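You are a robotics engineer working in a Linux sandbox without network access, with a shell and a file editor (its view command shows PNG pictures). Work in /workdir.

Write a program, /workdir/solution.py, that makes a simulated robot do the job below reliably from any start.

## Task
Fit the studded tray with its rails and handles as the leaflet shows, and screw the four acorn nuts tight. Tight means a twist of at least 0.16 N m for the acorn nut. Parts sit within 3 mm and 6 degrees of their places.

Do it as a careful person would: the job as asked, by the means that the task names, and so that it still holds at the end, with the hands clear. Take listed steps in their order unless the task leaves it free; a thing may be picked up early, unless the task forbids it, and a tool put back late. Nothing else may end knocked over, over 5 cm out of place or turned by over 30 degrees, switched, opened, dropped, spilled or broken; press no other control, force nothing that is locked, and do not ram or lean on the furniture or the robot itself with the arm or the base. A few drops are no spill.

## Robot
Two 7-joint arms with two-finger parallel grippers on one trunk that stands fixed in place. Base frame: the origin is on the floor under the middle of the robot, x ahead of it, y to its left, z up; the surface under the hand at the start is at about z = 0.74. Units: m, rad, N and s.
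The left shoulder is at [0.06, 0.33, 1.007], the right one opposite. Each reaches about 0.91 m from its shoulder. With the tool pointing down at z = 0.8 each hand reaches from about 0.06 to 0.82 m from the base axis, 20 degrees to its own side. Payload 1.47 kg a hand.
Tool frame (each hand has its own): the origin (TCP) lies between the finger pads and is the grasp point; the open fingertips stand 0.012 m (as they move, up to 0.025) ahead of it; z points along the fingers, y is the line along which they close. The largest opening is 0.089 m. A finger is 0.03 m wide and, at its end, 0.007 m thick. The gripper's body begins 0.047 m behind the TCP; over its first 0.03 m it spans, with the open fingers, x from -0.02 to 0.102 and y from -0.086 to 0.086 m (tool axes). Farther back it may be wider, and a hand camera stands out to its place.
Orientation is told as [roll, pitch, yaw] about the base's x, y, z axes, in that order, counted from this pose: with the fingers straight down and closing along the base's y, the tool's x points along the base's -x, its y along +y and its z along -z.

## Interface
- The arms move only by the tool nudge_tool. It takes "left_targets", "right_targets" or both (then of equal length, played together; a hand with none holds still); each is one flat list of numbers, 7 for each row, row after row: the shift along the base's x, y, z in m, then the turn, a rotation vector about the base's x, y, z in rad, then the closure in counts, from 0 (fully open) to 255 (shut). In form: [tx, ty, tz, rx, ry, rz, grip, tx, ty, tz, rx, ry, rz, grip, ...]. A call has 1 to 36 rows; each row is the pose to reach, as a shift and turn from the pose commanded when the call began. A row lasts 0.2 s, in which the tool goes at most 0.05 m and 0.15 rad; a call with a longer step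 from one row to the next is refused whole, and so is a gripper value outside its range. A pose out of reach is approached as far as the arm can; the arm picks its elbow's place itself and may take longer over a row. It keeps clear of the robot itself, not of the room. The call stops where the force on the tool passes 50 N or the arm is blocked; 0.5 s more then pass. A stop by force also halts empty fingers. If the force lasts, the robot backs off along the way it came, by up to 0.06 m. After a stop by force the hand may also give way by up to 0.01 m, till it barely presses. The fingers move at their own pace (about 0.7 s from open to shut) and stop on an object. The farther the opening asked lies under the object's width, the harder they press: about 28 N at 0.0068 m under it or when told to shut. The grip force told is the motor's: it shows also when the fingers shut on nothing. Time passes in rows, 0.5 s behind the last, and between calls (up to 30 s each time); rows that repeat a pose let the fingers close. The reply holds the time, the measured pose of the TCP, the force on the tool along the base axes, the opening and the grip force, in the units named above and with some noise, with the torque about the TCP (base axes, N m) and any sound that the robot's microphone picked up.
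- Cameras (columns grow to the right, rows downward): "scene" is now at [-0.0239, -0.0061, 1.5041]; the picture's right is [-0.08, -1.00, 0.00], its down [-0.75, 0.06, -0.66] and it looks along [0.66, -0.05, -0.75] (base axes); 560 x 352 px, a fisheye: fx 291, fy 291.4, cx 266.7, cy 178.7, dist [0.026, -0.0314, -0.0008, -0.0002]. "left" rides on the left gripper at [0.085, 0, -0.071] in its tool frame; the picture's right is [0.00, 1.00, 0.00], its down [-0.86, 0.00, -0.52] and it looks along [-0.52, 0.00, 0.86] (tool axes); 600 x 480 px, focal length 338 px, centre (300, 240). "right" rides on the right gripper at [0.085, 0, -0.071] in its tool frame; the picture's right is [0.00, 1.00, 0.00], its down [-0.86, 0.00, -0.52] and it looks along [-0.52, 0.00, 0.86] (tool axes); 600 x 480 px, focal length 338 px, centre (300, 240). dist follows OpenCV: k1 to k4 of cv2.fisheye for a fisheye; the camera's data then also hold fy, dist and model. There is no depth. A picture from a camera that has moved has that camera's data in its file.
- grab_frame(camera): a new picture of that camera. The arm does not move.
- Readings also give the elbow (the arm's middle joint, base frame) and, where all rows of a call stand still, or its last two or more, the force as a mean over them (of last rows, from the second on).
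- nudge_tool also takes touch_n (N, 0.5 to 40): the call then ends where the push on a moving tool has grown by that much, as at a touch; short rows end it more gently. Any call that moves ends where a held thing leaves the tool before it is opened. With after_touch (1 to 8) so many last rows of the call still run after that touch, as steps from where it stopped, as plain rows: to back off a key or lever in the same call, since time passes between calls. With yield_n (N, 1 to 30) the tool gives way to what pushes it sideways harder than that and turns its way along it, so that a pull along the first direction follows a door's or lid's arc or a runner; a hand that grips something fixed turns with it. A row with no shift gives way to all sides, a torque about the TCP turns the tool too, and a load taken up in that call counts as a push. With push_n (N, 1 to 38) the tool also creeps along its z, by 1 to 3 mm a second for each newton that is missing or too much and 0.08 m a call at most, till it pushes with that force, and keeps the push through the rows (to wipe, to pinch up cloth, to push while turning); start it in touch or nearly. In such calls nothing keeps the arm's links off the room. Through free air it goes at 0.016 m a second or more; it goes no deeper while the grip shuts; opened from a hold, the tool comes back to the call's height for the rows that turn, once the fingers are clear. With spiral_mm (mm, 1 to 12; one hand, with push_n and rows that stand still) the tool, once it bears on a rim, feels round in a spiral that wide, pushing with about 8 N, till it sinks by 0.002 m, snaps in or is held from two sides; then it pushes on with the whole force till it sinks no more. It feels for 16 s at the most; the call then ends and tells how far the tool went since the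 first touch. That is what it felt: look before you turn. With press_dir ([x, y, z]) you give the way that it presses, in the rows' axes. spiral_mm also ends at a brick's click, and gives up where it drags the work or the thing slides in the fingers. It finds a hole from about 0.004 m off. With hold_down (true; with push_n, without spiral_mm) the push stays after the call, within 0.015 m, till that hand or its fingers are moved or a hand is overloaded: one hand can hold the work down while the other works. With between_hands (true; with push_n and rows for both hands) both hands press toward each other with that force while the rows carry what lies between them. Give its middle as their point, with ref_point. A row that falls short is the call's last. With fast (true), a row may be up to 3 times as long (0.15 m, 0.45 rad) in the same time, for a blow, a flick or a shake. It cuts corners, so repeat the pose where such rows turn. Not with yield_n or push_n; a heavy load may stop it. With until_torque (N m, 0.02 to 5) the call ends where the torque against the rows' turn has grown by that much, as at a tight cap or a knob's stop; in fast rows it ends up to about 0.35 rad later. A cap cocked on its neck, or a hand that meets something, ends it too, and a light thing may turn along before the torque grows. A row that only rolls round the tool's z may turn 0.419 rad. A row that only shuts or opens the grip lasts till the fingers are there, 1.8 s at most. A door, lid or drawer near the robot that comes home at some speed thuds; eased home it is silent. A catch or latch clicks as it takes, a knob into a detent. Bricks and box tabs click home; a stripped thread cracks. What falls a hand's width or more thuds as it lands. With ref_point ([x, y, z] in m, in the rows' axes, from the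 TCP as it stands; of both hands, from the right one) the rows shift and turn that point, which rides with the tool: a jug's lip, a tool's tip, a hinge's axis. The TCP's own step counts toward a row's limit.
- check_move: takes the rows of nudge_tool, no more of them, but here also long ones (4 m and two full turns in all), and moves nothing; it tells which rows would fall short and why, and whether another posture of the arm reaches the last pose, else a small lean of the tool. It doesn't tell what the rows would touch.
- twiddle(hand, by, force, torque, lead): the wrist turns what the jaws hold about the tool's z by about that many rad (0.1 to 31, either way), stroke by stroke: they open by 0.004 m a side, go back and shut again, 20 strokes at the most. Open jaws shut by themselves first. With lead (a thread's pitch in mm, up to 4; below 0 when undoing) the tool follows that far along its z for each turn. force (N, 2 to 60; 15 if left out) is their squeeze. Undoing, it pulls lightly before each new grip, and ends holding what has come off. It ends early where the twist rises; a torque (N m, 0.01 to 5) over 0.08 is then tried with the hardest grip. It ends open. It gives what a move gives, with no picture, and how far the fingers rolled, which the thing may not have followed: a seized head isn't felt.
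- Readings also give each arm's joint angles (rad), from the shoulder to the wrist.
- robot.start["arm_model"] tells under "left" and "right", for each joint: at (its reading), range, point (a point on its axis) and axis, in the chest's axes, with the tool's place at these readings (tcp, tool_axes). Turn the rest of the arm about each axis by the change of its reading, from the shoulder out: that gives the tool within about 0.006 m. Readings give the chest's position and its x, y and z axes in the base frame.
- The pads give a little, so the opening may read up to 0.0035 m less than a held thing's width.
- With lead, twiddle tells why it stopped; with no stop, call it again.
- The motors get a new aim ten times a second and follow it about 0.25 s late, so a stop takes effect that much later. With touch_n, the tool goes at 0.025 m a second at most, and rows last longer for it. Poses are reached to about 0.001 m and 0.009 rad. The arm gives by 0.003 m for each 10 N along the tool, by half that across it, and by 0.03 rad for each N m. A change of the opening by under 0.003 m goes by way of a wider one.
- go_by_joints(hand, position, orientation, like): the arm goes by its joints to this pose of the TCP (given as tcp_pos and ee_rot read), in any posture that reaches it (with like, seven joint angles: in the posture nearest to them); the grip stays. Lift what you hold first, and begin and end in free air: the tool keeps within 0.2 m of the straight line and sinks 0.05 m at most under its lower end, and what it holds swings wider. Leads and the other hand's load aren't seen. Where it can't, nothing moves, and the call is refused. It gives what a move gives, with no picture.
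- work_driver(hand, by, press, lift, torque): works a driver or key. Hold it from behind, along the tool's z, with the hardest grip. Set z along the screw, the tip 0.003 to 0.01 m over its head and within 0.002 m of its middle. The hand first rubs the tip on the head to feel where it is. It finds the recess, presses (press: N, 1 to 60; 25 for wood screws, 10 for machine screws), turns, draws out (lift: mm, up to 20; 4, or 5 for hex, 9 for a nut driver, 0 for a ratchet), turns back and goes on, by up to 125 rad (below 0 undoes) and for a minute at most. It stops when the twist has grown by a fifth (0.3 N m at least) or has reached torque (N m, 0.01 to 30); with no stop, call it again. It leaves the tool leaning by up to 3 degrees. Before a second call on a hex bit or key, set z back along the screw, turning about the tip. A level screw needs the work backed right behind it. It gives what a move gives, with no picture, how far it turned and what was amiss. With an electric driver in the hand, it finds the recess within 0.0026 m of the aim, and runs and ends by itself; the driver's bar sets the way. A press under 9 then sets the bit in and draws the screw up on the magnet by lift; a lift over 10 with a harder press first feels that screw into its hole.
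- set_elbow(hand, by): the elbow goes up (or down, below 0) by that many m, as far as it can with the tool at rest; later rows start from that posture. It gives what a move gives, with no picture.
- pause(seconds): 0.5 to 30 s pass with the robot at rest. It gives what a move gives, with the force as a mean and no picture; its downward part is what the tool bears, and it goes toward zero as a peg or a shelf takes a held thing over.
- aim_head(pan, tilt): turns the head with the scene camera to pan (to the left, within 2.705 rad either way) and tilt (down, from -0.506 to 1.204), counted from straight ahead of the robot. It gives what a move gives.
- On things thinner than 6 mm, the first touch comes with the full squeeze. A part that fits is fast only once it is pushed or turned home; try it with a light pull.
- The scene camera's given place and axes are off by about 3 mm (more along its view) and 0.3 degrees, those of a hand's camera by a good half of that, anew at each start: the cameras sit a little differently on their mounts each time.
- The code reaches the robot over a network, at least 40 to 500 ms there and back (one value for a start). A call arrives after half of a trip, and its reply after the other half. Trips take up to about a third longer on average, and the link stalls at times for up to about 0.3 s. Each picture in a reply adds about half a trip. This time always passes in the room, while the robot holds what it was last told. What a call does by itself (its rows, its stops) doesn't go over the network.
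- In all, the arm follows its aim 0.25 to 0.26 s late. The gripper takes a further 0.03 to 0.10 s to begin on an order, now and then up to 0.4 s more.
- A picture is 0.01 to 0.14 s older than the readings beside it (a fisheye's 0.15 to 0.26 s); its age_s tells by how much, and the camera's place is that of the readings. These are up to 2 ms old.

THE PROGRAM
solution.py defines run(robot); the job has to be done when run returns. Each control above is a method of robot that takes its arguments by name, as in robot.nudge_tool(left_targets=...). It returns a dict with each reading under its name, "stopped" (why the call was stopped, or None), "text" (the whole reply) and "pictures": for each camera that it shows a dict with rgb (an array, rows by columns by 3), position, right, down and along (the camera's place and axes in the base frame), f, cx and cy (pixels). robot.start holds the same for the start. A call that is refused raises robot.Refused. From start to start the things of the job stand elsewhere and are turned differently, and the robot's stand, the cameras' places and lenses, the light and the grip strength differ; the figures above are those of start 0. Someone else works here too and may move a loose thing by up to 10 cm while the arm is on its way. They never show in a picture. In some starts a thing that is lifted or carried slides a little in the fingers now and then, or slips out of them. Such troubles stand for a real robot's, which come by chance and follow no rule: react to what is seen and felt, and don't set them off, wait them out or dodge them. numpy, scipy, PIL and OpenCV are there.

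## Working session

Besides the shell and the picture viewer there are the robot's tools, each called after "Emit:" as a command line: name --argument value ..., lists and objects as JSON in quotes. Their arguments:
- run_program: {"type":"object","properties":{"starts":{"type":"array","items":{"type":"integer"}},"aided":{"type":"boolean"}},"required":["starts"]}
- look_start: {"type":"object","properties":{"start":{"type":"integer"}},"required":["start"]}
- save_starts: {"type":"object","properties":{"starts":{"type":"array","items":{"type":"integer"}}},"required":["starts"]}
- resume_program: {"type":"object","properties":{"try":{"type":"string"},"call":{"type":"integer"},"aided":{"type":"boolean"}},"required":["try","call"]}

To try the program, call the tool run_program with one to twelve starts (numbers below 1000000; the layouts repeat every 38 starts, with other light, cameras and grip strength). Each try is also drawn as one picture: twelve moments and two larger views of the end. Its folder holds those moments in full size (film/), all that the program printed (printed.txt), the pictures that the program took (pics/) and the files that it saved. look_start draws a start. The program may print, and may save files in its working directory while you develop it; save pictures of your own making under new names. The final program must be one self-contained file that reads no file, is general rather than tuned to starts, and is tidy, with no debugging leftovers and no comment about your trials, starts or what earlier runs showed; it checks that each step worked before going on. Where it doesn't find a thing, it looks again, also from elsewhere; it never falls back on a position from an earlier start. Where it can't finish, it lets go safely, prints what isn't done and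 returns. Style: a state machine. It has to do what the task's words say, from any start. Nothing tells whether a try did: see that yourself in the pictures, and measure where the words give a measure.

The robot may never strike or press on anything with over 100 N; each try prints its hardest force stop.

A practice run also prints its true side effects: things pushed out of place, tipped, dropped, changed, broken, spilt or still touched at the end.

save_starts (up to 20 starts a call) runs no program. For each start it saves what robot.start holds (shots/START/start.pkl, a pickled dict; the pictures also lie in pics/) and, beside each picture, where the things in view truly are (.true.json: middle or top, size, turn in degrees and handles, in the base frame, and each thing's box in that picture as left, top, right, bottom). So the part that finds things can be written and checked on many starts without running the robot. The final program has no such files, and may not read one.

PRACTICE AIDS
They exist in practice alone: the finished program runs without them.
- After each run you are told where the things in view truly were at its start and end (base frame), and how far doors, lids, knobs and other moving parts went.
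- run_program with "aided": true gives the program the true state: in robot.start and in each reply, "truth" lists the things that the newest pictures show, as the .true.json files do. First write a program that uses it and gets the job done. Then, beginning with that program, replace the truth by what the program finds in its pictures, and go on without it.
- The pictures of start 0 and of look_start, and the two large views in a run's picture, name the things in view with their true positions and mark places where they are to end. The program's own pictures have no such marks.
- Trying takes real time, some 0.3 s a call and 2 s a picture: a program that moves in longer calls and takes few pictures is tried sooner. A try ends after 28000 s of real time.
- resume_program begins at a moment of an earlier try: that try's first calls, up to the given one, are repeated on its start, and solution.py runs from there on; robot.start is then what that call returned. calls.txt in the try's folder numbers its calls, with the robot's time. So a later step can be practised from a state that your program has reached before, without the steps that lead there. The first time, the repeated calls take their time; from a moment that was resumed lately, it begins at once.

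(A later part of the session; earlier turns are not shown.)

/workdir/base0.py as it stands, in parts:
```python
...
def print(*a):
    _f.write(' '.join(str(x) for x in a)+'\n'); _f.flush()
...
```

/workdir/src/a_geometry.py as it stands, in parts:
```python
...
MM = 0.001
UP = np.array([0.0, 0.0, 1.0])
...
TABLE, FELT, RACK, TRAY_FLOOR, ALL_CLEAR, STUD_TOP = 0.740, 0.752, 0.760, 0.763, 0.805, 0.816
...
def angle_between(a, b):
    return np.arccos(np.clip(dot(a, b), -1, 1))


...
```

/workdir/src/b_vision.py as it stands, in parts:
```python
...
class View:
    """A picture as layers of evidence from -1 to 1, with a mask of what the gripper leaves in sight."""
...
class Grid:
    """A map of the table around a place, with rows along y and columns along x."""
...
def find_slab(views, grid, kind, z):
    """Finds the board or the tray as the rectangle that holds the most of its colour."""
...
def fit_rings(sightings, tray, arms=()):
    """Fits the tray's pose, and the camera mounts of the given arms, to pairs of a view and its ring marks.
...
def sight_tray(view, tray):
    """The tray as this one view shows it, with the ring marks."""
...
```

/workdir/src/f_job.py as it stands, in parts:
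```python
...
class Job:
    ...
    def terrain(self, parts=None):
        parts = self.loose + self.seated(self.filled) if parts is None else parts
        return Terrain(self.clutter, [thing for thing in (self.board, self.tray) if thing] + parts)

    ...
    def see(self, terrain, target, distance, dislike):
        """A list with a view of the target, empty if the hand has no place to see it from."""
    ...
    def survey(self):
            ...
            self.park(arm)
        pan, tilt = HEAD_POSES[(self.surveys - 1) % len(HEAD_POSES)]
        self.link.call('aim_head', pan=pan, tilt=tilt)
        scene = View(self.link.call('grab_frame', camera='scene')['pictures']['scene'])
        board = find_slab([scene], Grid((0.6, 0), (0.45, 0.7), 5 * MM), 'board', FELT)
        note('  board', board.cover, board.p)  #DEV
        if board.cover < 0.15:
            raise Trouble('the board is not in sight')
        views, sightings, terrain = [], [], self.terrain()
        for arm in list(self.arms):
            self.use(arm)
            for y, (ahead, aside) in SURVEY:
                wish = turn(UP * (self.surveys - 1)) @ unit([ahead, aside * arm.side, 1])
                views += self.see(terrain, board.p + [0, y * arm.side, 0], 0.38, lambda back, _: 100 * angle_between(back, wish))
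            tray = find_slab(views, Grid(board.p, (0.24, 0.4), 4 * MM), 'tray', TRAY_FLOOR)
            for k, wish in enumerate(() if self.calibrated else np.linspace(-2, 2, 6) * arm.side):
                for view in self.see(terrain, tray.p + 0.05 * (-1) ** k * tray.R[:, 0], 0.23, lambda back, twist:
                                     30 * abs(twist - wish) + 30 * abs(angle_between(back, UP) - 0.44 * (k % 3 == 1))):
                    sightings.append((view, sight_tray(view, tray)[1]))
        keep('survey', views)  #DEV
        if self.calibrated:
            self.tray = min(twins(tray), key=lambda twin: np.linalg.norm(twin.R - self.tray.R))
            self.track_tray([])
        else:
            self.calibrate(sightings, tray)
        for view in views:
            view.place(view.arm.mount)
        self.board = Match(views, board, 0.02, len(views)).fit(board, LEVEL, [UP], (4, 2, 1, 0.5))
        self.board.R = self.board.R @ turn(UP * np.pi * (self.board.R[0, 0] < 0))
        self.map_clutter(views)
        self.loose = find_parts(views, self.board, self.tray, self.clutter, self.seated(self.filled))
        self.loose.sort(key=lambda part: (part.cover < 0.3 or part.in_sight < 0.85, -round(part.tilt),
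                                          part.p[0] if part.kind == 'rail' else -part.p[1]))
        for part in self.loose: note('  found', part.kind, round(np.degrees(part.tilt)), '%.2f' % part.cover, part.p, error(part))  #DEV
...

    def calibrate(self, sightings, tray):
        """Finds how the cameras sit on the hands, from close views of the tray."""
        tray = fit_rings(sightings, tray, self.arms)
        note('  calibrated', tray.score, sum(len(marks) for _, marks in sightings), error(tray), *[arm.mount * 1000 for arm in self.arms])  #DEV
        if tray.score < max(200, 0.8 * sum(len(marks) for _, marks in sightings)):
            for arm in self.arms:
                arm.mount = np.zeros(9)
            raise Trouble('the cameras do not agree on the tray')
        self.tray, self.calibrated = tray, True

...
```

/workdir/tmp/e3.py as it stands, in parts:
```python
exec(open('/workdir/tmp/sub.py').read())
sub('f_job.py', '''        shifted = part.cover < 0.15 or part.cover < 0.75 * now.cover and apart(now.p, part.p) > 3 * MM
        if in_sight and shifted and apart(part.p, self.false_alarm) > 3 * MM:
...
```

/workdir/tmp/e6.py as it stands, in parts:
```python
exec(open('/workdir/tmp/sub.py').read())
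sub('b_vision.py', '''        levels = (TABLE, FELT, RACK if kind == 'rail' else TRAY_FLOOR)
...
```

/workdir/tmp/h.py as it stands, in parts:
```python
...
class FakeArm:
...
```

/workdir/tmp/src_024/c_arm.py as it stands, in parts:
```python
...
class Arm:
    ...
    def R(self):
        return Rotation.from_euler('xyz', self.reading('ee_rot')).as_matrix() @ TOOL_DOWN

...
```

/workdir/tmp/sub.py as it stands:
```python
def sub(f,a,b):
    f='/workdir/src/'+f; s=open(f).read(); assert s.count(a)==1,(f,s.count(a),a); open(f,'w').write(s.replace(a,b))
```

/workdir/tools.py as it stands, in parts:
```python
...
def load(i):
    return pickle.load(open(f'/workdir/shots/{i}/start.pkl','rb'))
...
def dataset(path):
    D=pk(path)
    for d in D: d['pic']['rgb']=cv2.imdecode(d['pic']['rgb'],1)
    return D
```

```bash
cd /workdir; ls runs/023_start44/ | head -20; ls runs/023_start44/pics | head -40; cat tmp/h.py; df -h . | tail -1
```

```text
001_survey.pkl
002_survey.pkl
003_inspect.pkl
004_hover.pkl
005_held.pkl
006_confirm.pkl
007_inspect.pkl
008_hover.pkl
009_held.pkl
010_confirm.pkl
011_inspect.pkl
012_hover.pkl
013_held.pkl
014_confirm.pkl
015_inspect.pkl
016_hover.pkl
017_held.pkl
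018_confirm.pkl
019_inspect.pkl
020_hover.pkl
000_left.json
000_left.png
000_right.json
000_right.png
000_scene.json
000_scene.png
010_scene.json
010_scene.png
012_left.json
012_left.png
015_left.json
015_left.png
017_left.json
017_left.png
019_left.json
019_left.png
022_left.json
022_left.png
025_left.json
025_left.png
028_left.json
028_left.png
030_left.json
030_left.png
033_left.json
033_left.png
035_left.json
035_left.png
039_left.json
039_left.png
041_left.json
041_left.png
048_right.json
048_right.png
053_right.json
053_right.png
056_right.json
056_right.png
058_right.json
058_right.png
import sys,time; sys.path.insert(0,'/workdir')
from tools import *
import glob
src=''.join(open(f).read() for f in sorted(glob.glob('/workdir/src/[a-z]_*.py')))
exec(compile(src,'all','exec'))
np.set_printoptions(precision=4,suppress=True,linewidth=160)
KIND={'brass baluster':'baluster','acorn nut':'nut','side rail':'rail','arched handle':'handle','studded tray':'tray','green work board':'board','tumbler':'tumbler'}
class FakeArm:
    def __init__(s,name): s.name=name; s.mount=np.zeros(9)
    def at(s,read):
        s.p=np.array(read[s.name+'_tcp_pos']); s.R=Rotation.from_euler('xyz',read[s.name+'_ee_rot']).as_matrix()@TOOL_DOWN; s.width=read[s.name+'_gripper_width']; return s
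def views_of(path):
    D=dataset(path); A={n:FakeArm(n) for n in('left','right')}
    for d in D: d['view']=View(d['pic'],A[d['hand']].at(d['read']) if d['hand']!='scene' else None)
    return D,A
def overlay(view,things,sc=1,ev=False):
    im=view.picture['rgb'].copy()
    if ev: im=np.dstack([np.uint8(127+127*view.layers[ev if isinstance(ev,str) else 'brass']*view.seen)]*3)
    im=cv2.resize(im,None,fx=sc,fy=sc,interpolation=cv2.INTER_CUBIC)
    for t in things:
        m=fill(np.zeros(im.shape[:2],np.uint8),[(view.project(p)+0.5)*sc-0.5 for p in t.outline()],1)
        cs,_=cv2.findContours(m,cv2.RETR_LIST,cv2.CHAIN_APPROX_NONE)
        cv2.drawContours(im,cs,-1,{'nut':(255,0,0),'baluster':(0,255,255)}.get(t.kind,(255,0,255)),1)
    return im
def zoomed(view,things,P,half=45,sc=4,ev=False):
    im=overlay(view,things,sc,ev); u,v=np.int32(view.project(np.array(P))*sc); h=half*sc
    im=cv2.copyMakeBorder(im,2*h,2*h,2*h,2*h,0)
    return im[max(v+h,0):v+3*h,max(u+h,0):u+3*h][::-1,::-1]

def setup(path):
    D,A=views_of(path)
    b=find_slab([D[0]['view']],Grid(np.array([0.6,0]),np.array([0.45,0.7]),5*MM),'board',FELT)
    S=[d['view'] for d in D if d['tag']=='survey']; C=[d['view'] for d in D if d['tag']=='tray']
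    tr=find_slab(S,Grid(b.p,np.array([0.24,0.4]),4*MM),'tray',TRAY_FLOOR)
    si=[(v,sight_tray(v,tr)[1]) for v in C]; tr=fit_rings(si,tr,list(A.values()))
    for d in D[1:]: d['view'].place(d['view'].arm.mount)
    b=Match(S,b,0.02,12).fit(b,LEVEL,[UP],(4,2,1,0.5))
    return D,A,S,b,tr
def centre(t): return t.p+t.R[:,2]*0.021 if t.kind=='handle' else t.p
def report(F,T):
    T=[t for t in T if KIND.get(t['name']) in('baluster','nut','rail','handle')]; used=set()
    for f in F:
        k=min(range(len(T)),key=lambda k:apart(T[k]['centre'],centre(f))); t=T[k]; e=(centre(f)-t['centre'])*1000
        if np.hypot(*e[:2])<12:
            used.add(k); bad=KIND[t['name']]!=f.kind or abs(np.degrees(f.tilt)-t['tilt'])>6
            if bad or f.cover<0.4 or np.abs(e).max()>3: print('   %-9s cover %.2f score %5.0f err %5.1f %5.1f %5.1f tilt %3.0f/%3.0f %s'%(f.kind,f.cover,f.score,*e,np.degrees(f.tilt),t['tilt'],'WRONG '+t['name'] if bad else ''))
        else: print('   %-9s cover %.2f score %5.0f EXTRA'%(f.kind,f.cover,f.score),f.p)
    for k,t in enumerate(T):
        if k not in used: print('   MISSED',t['name'],t['centre'],t['tilt'])
SURV=[('014',n) for n in (8,10,17,22,23,14,6,12)]+[('015',36),('015',30)]
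SETS=[('011',1),('011',8),('011',22),('011',31),('013',39),('013',60),('013',36),('013',17)]
def quick(st):
    r,m,b,tr=pk('/workdir/tmp/cache.pkl')[st]; D=dataset(f'/workdir/runs/{r}_start{st}/data.pkl'); A={n:FakeArm(n) for n in m}
    for n in m: A[n].mount=m[n]
    for d in D[1:]: d['view']=View(d['pic'],A[d['hand']].at(d['read']))
    return D,[d['view'] for d in D if d['tag']=='survey'],Thing('board',*b),Thing('tray',*tr)
def topdown(m): return np.ascontiguousarray(np.swapaxes(m,0,1)[::-1,::-1])
class FakeLink:
    def __init__(s): s.state=load(0)
def true_thing(t):
    k=KIND[t['name']]; yaw=np.radians(t['yaw']); tilt=np.radians(t['tilt']); c=np.array(t['centre'])
    if k in SMALL: return Thing(k,c,turn(UP*(yaw+np.pi/2))@turn([0,tilt if t['tilt']>10 else 0,0]))
    if k=='handle':
        R=turn(UP*yaw)@turn([tilt if t['tilt']>30 else 0,0,0]); return Thing(k,c-R[:,2]*0.021,R)
    if k=='tray': return Thing(k,[c[0],c[1],TRAY_FLOOR],turn(UP*yaw))
    if k=='board': return Thing(k,[c[0],c[1],FELT],turn(UP*(yaw+np.pi/2)))
    return Thing(k,c,turn(UP*yaw))
def true_world(i):
    T=truth(i); th=[true_thing(t) for t in T if KIND.get(t['name']) not in(None,'tumbler')]
    b=[t for t in th if t.kind=='board'] or [Thing('board',np.mean([t.p for t in th if t.kind=='rail'],0)*[1,1,0]+[-0.14,0,FELT])]; b=b[0]
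    tr=[t for t in th if t.kind=='tray'][0]; parts=[t for t in th if t.kind not in('board','tray')]
    H=np.full(SPACE.size[::-1],TABLE,np.float32); P=SPACE.points(); x,y=P[...,0]-b.p[0],P[...,1]-b.p[1]
    for dx in (0.06,0.141):
        for dy in (-0.362,-0.443,-0.524): H[np.hypot(x-dx,y-dy)<0.0255]=0.8
    H[np.hypot((x-0.21)/1.1,y-0.495)<0.17]=0.802
    w=(x>0.22)&(y>-0.2)&(y<0.27); H[w]=np.clip(TABLE+3*(x-0.23),TABLE,1.05)[w]
    return b,tr,parts,H
def state_at(run,clock):
    S,H=pk(f'/workdir/runs/{run}/states.pkl'); s=[x for x in S if x['clock']<=clock][-1]
    H=np.float32(cv2.imdecode(H,0))/500+np.float32(TABLE); T=lambda t:Thing(*t[:3])
    arms=[Arm(FakeLink(),n) for n,_ in s['arms']]
    return s,T(s['board']),T(s['tray']),[T(t) for t in s['loose']],H,arms
def saved_views(run,name):
    D=dataset(glob.glob(f'/workdir/runs/{run}/{name}*.pkl')[0]); V=[]
    for d in D:
        a=FakeArm(d['hand']).at(d['read']); a.mount=d['mount']; a.p=a.p+a.mount[6:]; V.append(View(d['pic'],a))
    return D,V
def find_clutter(V,b,first=None):
    T=find_tumblers(V,b); F=find_fixtures([v.without(T) for v in V],b) if first is None else first
    find_clutter.fixtures=F
    return fill(F.copy(),[SPACE.cells(t.outline()[0]) for t in T],0.8)
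ERODE=[5]
/dev/vda        252G  7.9G   74G  10% /
```

```bash
cd /workdir; cat runs/023_start44/pics/030_left.json | cut -c1-900; ls runs/023_start44/pics | wc -l; head -c 1200 runs/023_start44/calls.txt; ls runs/024_start28/pics | head -60 | grep png | tr '\n' ' '
```

```text
{"position": [0.6574, 0.1174, 0.9715], "right": [0.7185, -0.6868, 0.1104], "down": [-0.6332, -0.5801, 0.5125], "along": [-0.2879, -0.438, -0.8516], "f": 337.5, "cx": 300.0, "cy": 240.0, "age_s": 0.039}
670
1 5.2 s nudge_tool
2 7.8 s nudge_tool
3 9.1 s set_elbow
4 10.0 s set_elbow
5 14.9 s nudge_tool
6 17.5 s nudge_tool
7 18.9 s aim_head
8 19.0 s grab_frame
9 21.6 s nudge_tool
10 21.7 s grab_frame
11 24.1 s nudge_tool
12 24.2 s grab_frame
13 26.1 s nudge_tool
14 26.1 s grab_frame
15 28.9 s nudge_tool
16 28.9 s grab_frame
17 31.2 s nudge_tool
18 31.3 s grab_frame
19 32.7 s set_elbow
20 35.0 s nudge_tool
21 35.1 s grab_frame
22 37.4 s nudge_tool
23 37.5 s grab_frame
24 39.7 s nudge_tool
25 39.9 s grab_frame
26 43.3 s nudge_tool
27 43.4 s grab_frame
28 45.6 s nudge_tool
29 45.7 s grab_frame
30 47.0 s set_elbow
31 49.3 s nudge_tool
32 49.4 s grab_frame
33 51.7 s nudge_tool
34 51.8 s grab_frame
35 53.5 s set_elbow
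36 58.4 s nudge_tool
37 59.4 s set_elbow
38 60.3 s set_elbow
39 62.4 s nudge_tool
40 62.4 s grab_frame
41 63.6 s set_elbow
42 64.5 s set_elbow
43 66.9 s nudge_tool
44 67.0 s grab_frame
45 68.7 s nudge_tool
46 68.8 s grab_frame
47 71.5 s nudge_tool
48 71.6 s grab_frame
49 73.2 s set_elbow
50 75.4 s nudge_tool
51 75.5 s grab_frame
52 78.1 s nudge_tool
53 78.2 s grab_frame
54 83.1 s nudge_tool
55 83.2 s grab_frame
56 85.4 s nudge_tool
57 85.5 s grab_frame
58 89.0 s nudge_tool
59 89.000_left.png 000_right.png 000_scene.png 009_scene.png 011_left.png 014_left.png 016_left.png 019_left.png 021_left.png 024_left.png 028_left.png 030_left.png 033_left.png 035_left.png 037_left.png 040_left.png 045_right.png 048_right.png 050_right.png 053_right.png 056_right.png 059_right.png 063_right.png 065_right.png 068_right.png 070_right.png 073_right.png 076_right.png 079_right.png 081_right.png 
```

```bash
cd /workdir; export OMP_NUM_THREADS=1; cat > tmp/c1.py <<'EOF'
exec(open('/workdir/tmp/h.py').read())
import json,os
def note(*a): pass
CAM=np.array([[0,1,0],[-0.857,0,-0.515],[-0.515,0,0.857]])
def calib_views(run):
    A={n:FakeArm(n) for n in('left','right')}; S=[];C=[]
    for hand in A:
        files=[f for f in sorted(glob.glob(f'/workdir/runs/{run}/pics/*_{hand}.png'),key=lambda f:int(os.path.basename(f).split('_')[0])) if not os.path.basename(f).startswith('000')][:12]
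        for k,f in enumerate(files):
            pic=json.load(open(f[:-3]+'json')); pic['rgb']=np.array(Image.open(f).convert('RGB')); pic['position']=np.array(pic['position'])
            a=A[hand]; a.R=np.array([pic[x] for x in('right','down','along')]).T@CAM; a.p=pic['position']-a.R@[0.085,0,-0.071]; a.width=0.089
            (S if k<6 else C).append(View(pic,a))
    return A,S,C
def show(run,tag,tr,si,A,t):
    print(run,tag,'%d/%d %.2f'%(tr.score,sum(len(m) for _,m in si),tr.score/sum(len(m) for _,m in si)),'err %.1f %.1f'%tuple((tr.p-t)[:2]*1000),*[np.round(a.mount*1000,1) for a in A.values()],flush=True)
if __name__=='__main__':
  for run in sys.argv[1:]:
    A,S,C=calib_views(run)
    D=dataset(f'/workdir/runs/{run}/001_survey.pkl'); t=np.array([t for t in D[1]['truth'] if t['name']=='studded tray'][0]['centre'])
    tr=find_slab(S,Grid(t,(0.24,0.4),4*MM),'tray',TRAY_FLOOR)
    for k in range(3):
        t0=time.time(); si=[(v,sight_tray(v,tr)[1]) for v in C]; tr=fit_rings(si,tr,list(A.values())); show(run,'%d %.1fs'%(k,time.time()-t0),tr,si,A,t)
EOF
echo 023_start44 021_start44 024_start44 024_start28 023_start11 023_start50 023_start21 020_start30 | xargs -P2 -n4 python tmp/c1.py | sort -s -k1,1
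```

```text
020_start30 0 2.2s 498/509 0.98 err -0.5 -0.5 [-0.2  2.2 -1.5  1.7 -4.4 -6.8 -0.6 -0.  -1.4] [-1.4  2.  -0.4  1.5 -0.4 -0.1  0.6  0.1 -0.3]
020_start30 1 2.0s 498/509 0.98 err -0.5 -0.5 [-0.2  2.2 -1.5  1.7 -4.5 -6.8 -0.6 -0.1 -1.3] [-1.4  2.  -0.4  1.5 -0.4 -0.1  0.6  0.1 -0.3]
020_start30 2 2.2s 499/509 0.98 err -0.5 -0.5 [-0.2  2.2 -1.5  1.7 -4.5 -6.8 -0.6 -0.1 -1.3] [-1.4  2.  -0.4  1.5 -0.4 -0.1  0.6  0.1 -0.3]
021_start44 0 2.9s 422/494 0.85 err 0.2 -1.2 [ 5.6  0.9 -3.8 -3.6 21.4  1.   0.  -0.6 -1.4] [-0.5 -1.3 -1.8  1.2 -0.4 -0.7  0.   0.7 -1. ]
021_start44 1 2.4s 503/519 0.97 err 0.3 -1.2 [-0.1  0.6 -5.3 -1.1 -2.8 -3.9 -0.  -0.6 -1.3] [-0.5 -1.4 -1.6  1.3 -0.6 -0.2  0.   0.6 -0.8]
021_start44 2 2.1s 541/545 0.99 err 0.3 -1.2 [-0.2  0.4 -5.4 -0.2 -3.4 -3.9 -0.  -0.6 -1.3] [-0.5 -1.4 -1.6  1.3 -0.6 -0.1  0.   0.6 -0.8]
023_start11 0 3.0s 423/461 0.92 err 0.3 -0.4 [ 0.7  1.7  0.9  1.9  1.5 -0.6  0.  -0.4 -0.9] [-1.4  1.1 -4.2  2.2  0.2 -2.  -0.   0.4 -0.5]
023_start11 1 2.3s 510/511 1.00 err 0.3 -0.4 [ 0.7  1.7  0.9  1.8  1.5 -0.6  0.  -0.4 -0.9] [-0.9  1.4 -4.3  1.2  2.2 -1.8 -0.   0.4 -0.3]
023_start11 2 2.1s 510/511 1.00 err 0.3 -0.4 [ 0.7  1.7  0.9  1.8  1.5 -0.6  0.  -0.4 -0.9] [-0.9  1.4 -4.3  1.2  2.2 -1.8 -0.   0.4 -0.3]
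023_start21 0 2.4s 530/532 1.00 err 0.5 -0.7 [-0.8  1.2 -0.3  0.9  8.6  2.6 -0.1 -0.5 -0.8] [-1.5 -0.  -0.8 -2.2 -2.1  0.6  0.1  0.5  0.2]
023_start21 1 2.1s 532/536 0.99 err 0.5 -0.7 [-0.8  1.3 -0.3  0.8  8.7  2.7 -0.1 -0.5 -0.8] [-1.5 -0.  -0.8 -2.2 -2.1  0.6  0.1  0.5  0.2]
023_start21 2 1.8s 532/536 0.99 err 0.5 -0.7 [-0.8  1.2 -0.3  0.8  8.7  2.7 -0.1 -0.5 -0.8] [-1.5 -0.  -0.8 -2.2 -2.1  0.6  0.1  0.5  0.2]
023_start44 0 2.9s 406/492 0.83 err 0.2 -1.2 [ 4.7  1.6 -4.4 -6.2 17.7  1.9  0.  -0.7 -2.2] [-0.6 -2.  -1.6  3.4 -1.3  1.6 -0.   0.7 -0.7]
023_start44 1 2.0s 488/518 0.94 err 0.3 -1.3 [-0.3  0.8 -5.7 -1.7 -3.6 -4.6 -0.  -0.6 -1.8] [-0.6 -2.  -1.7  3.4 -1.2  1.1  0.   0.6 -0.8]
023_start44 2 1.9s 523/543 0.96 err 0.3 -1.3 [-0.3  0.7 -5.8 -1.4 -3.7 -4.5 -0.  -0.6 -1.8] [-0.6 -2.  -1.7  3.4 -1.2  1.2  0.   0.6 -0.8]
023_start50 0 2.7s 457/499 0.92 err -1.0 0.2 [ 0.7 -1.9  3.5 -1.6  2.7 -1.8 -0.2  0.3 -0.7] [ 0.2  2.9  0.7  0.1 -0.1  0.4  0.2 -0.3 -0.3]
023_start50 1 2.2s 547/547 1.00 err -1.0 0.2 [ 0.7 -1.8  3.4 -1.9  2.5 -2.  -0.2  0.3 -0.7] [ 0.2  2.9  0.7  0.1 -0.1  0.3  0.2 -0.3 -0.3]
023_start50 2 2.0s 547/547 1.00 err -1.0 0.2 [ 0.7 -1.8  3.4 -1.9  2.5 -2.  -0.2  0.3 -0.7] [ 0.2  2.9  0.7  0.1 -0.1  0.3  0.2 -0.3 -0.3]
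024_start28 0 2.6s 393/456 0.86 err -0.5 0.8 [ 1.2  0.1  1.2  0.4 -0.6 -1.2  0.3  0.5 -0.6] [-0.8  2.  -5.2  0.8  0.7 -3.  -0.3 -0.5 -0.2]
024_start28 1 1.8s 501/509 0.98 err -0.4 0.7 [ 1.2  0.1  1.2  0.5 -0.7 -1.   0.3  0.4 -0.6] [-0.6  1.9 -5.8  1.6  1.  -2.  -0.3 -0.4 -0.5]
024_start28 2 1.9s 501/509 0.98 err -0.4 0.7 [ 1.2  0.1  1.2  0.5 -0.7 -1.   0.3  0.4 -0.6] [-0.6  1.9 -5.8  1.5  1.  -2.  -0.3 -0.4 -0.5]
024_start44 0 2.8s 442/504 0.88 err 0.1 -1.1 [ 0.2  0.3 -4.9 -0.3 -1.3 -3.4 -0.1 -0.6 -1.1] [-0.5 -1.5 -1.4  2.1 -0.1  0.   0.1  0.6 -0.7]
024_start44 1 1.8s 525/545 0.96 err 0.2 -1.2 [-0.3  0.4 -5.3 -0.4 -3.4 -3.6 -0.2 -0.6 -1.2] [-0.5 -1.5 -1.3  2.1 -0.1  0.3  0.2  0.6 -0.6]
024_start44 2 2.2s 525/545 0.96 err 0.2 -1.2 [-0.3  0.4 -5.3 -0.4 -3.4 -3.6 -0.2 -0.6 -1.2] [-0.5 -1.5 -1.3  2.1 -0.1  0.3  0.2  0.6 -0.6]
```

```bash
cd /workdir; export OMP_NUM_THREADS=1; python - <<'EOF'
exec(open('/workdir/tmp/sub.py').read())
sub('f_job.py','''        views, sightings, terrain = [], [], self.terrain()
''','''        views, close_views, terrain = [], [], self.terrain()
''')
sub('f_job.py','''                for view in self.see(terrain, tray.p + 0.05 * (-1) ** k * tray.R[:, 0], 0.23, lambda back, twist:
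                                     30 * abs(twist - wish) + 30 * abs(angle_between(back, UP) - 0.44 * (k % 3 == 1))):
                    sightings.append((view, sight_tray(view, tray)[1]))
''','''                close_views += self.see(terrain, tray.p + 0.05 * (-1) ** k * tray.R[:, 0], 0.23, lambda back, twist:
                                        30 * abs(twist - wish) + 30 * abs(angle_between(back, UP) - 0.44 * (k % 3 == 1)))
''')
sub('f_job.py','''self.calibrate(sightings, tray)
        for view''','''self.calibrate(close_views, tray)
        for view''')
sub('f_job.py','''    def calibrate(self, sightings, tray):
        """Finds how the cameras sit on the hands, from close views of the tray."""
        tray = fit_rings(sightings, tray, self.arms)
''','''    def calibrate(self, views, tray):
        """Finds how the cameras sit on the hands, from close views of the tray."""
        for _ in range(3):
            sightings = [(view, sight_tray(view, tray)[1]) for view in views]
            tray = fit_rings(sightings, tray, self.arms)
''')
sub('f_job.py','''        if tray.score < max(200, 0.8 * sum(len(marks) for _, marks in sightings)):
''','''        discord = np.linalg.norm(self.arms[0].mount[6:] - self.arms[1].mount[6:])
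        if tray.score < max(200, 0.85 * sum(len(marks) for _, marks in sightings)) or discord > 6 * MM:
''')
EOF
./build.sh dev; timeout 500 python tmp/t8.py "[2,19]" 2>&1 | tail -30 | cut -c1-200; pgrep -af 'w1.py|xargs'
```

```text
1654 solution.py
2 11s b90:lp1.20^  r0:lp-0.20  r0:lp0.60  h0:lp0.20  n0:l^  n0:lp-0.30^  n0:l^  n0:r^
19 11s r0:lr-0.3>22:l  r0:lr-0.5>22:l  h0:lp0.20r0.2  n0:r^  n0:rp0.30^  n0:r>0:l^  n0:r>0:l^
```

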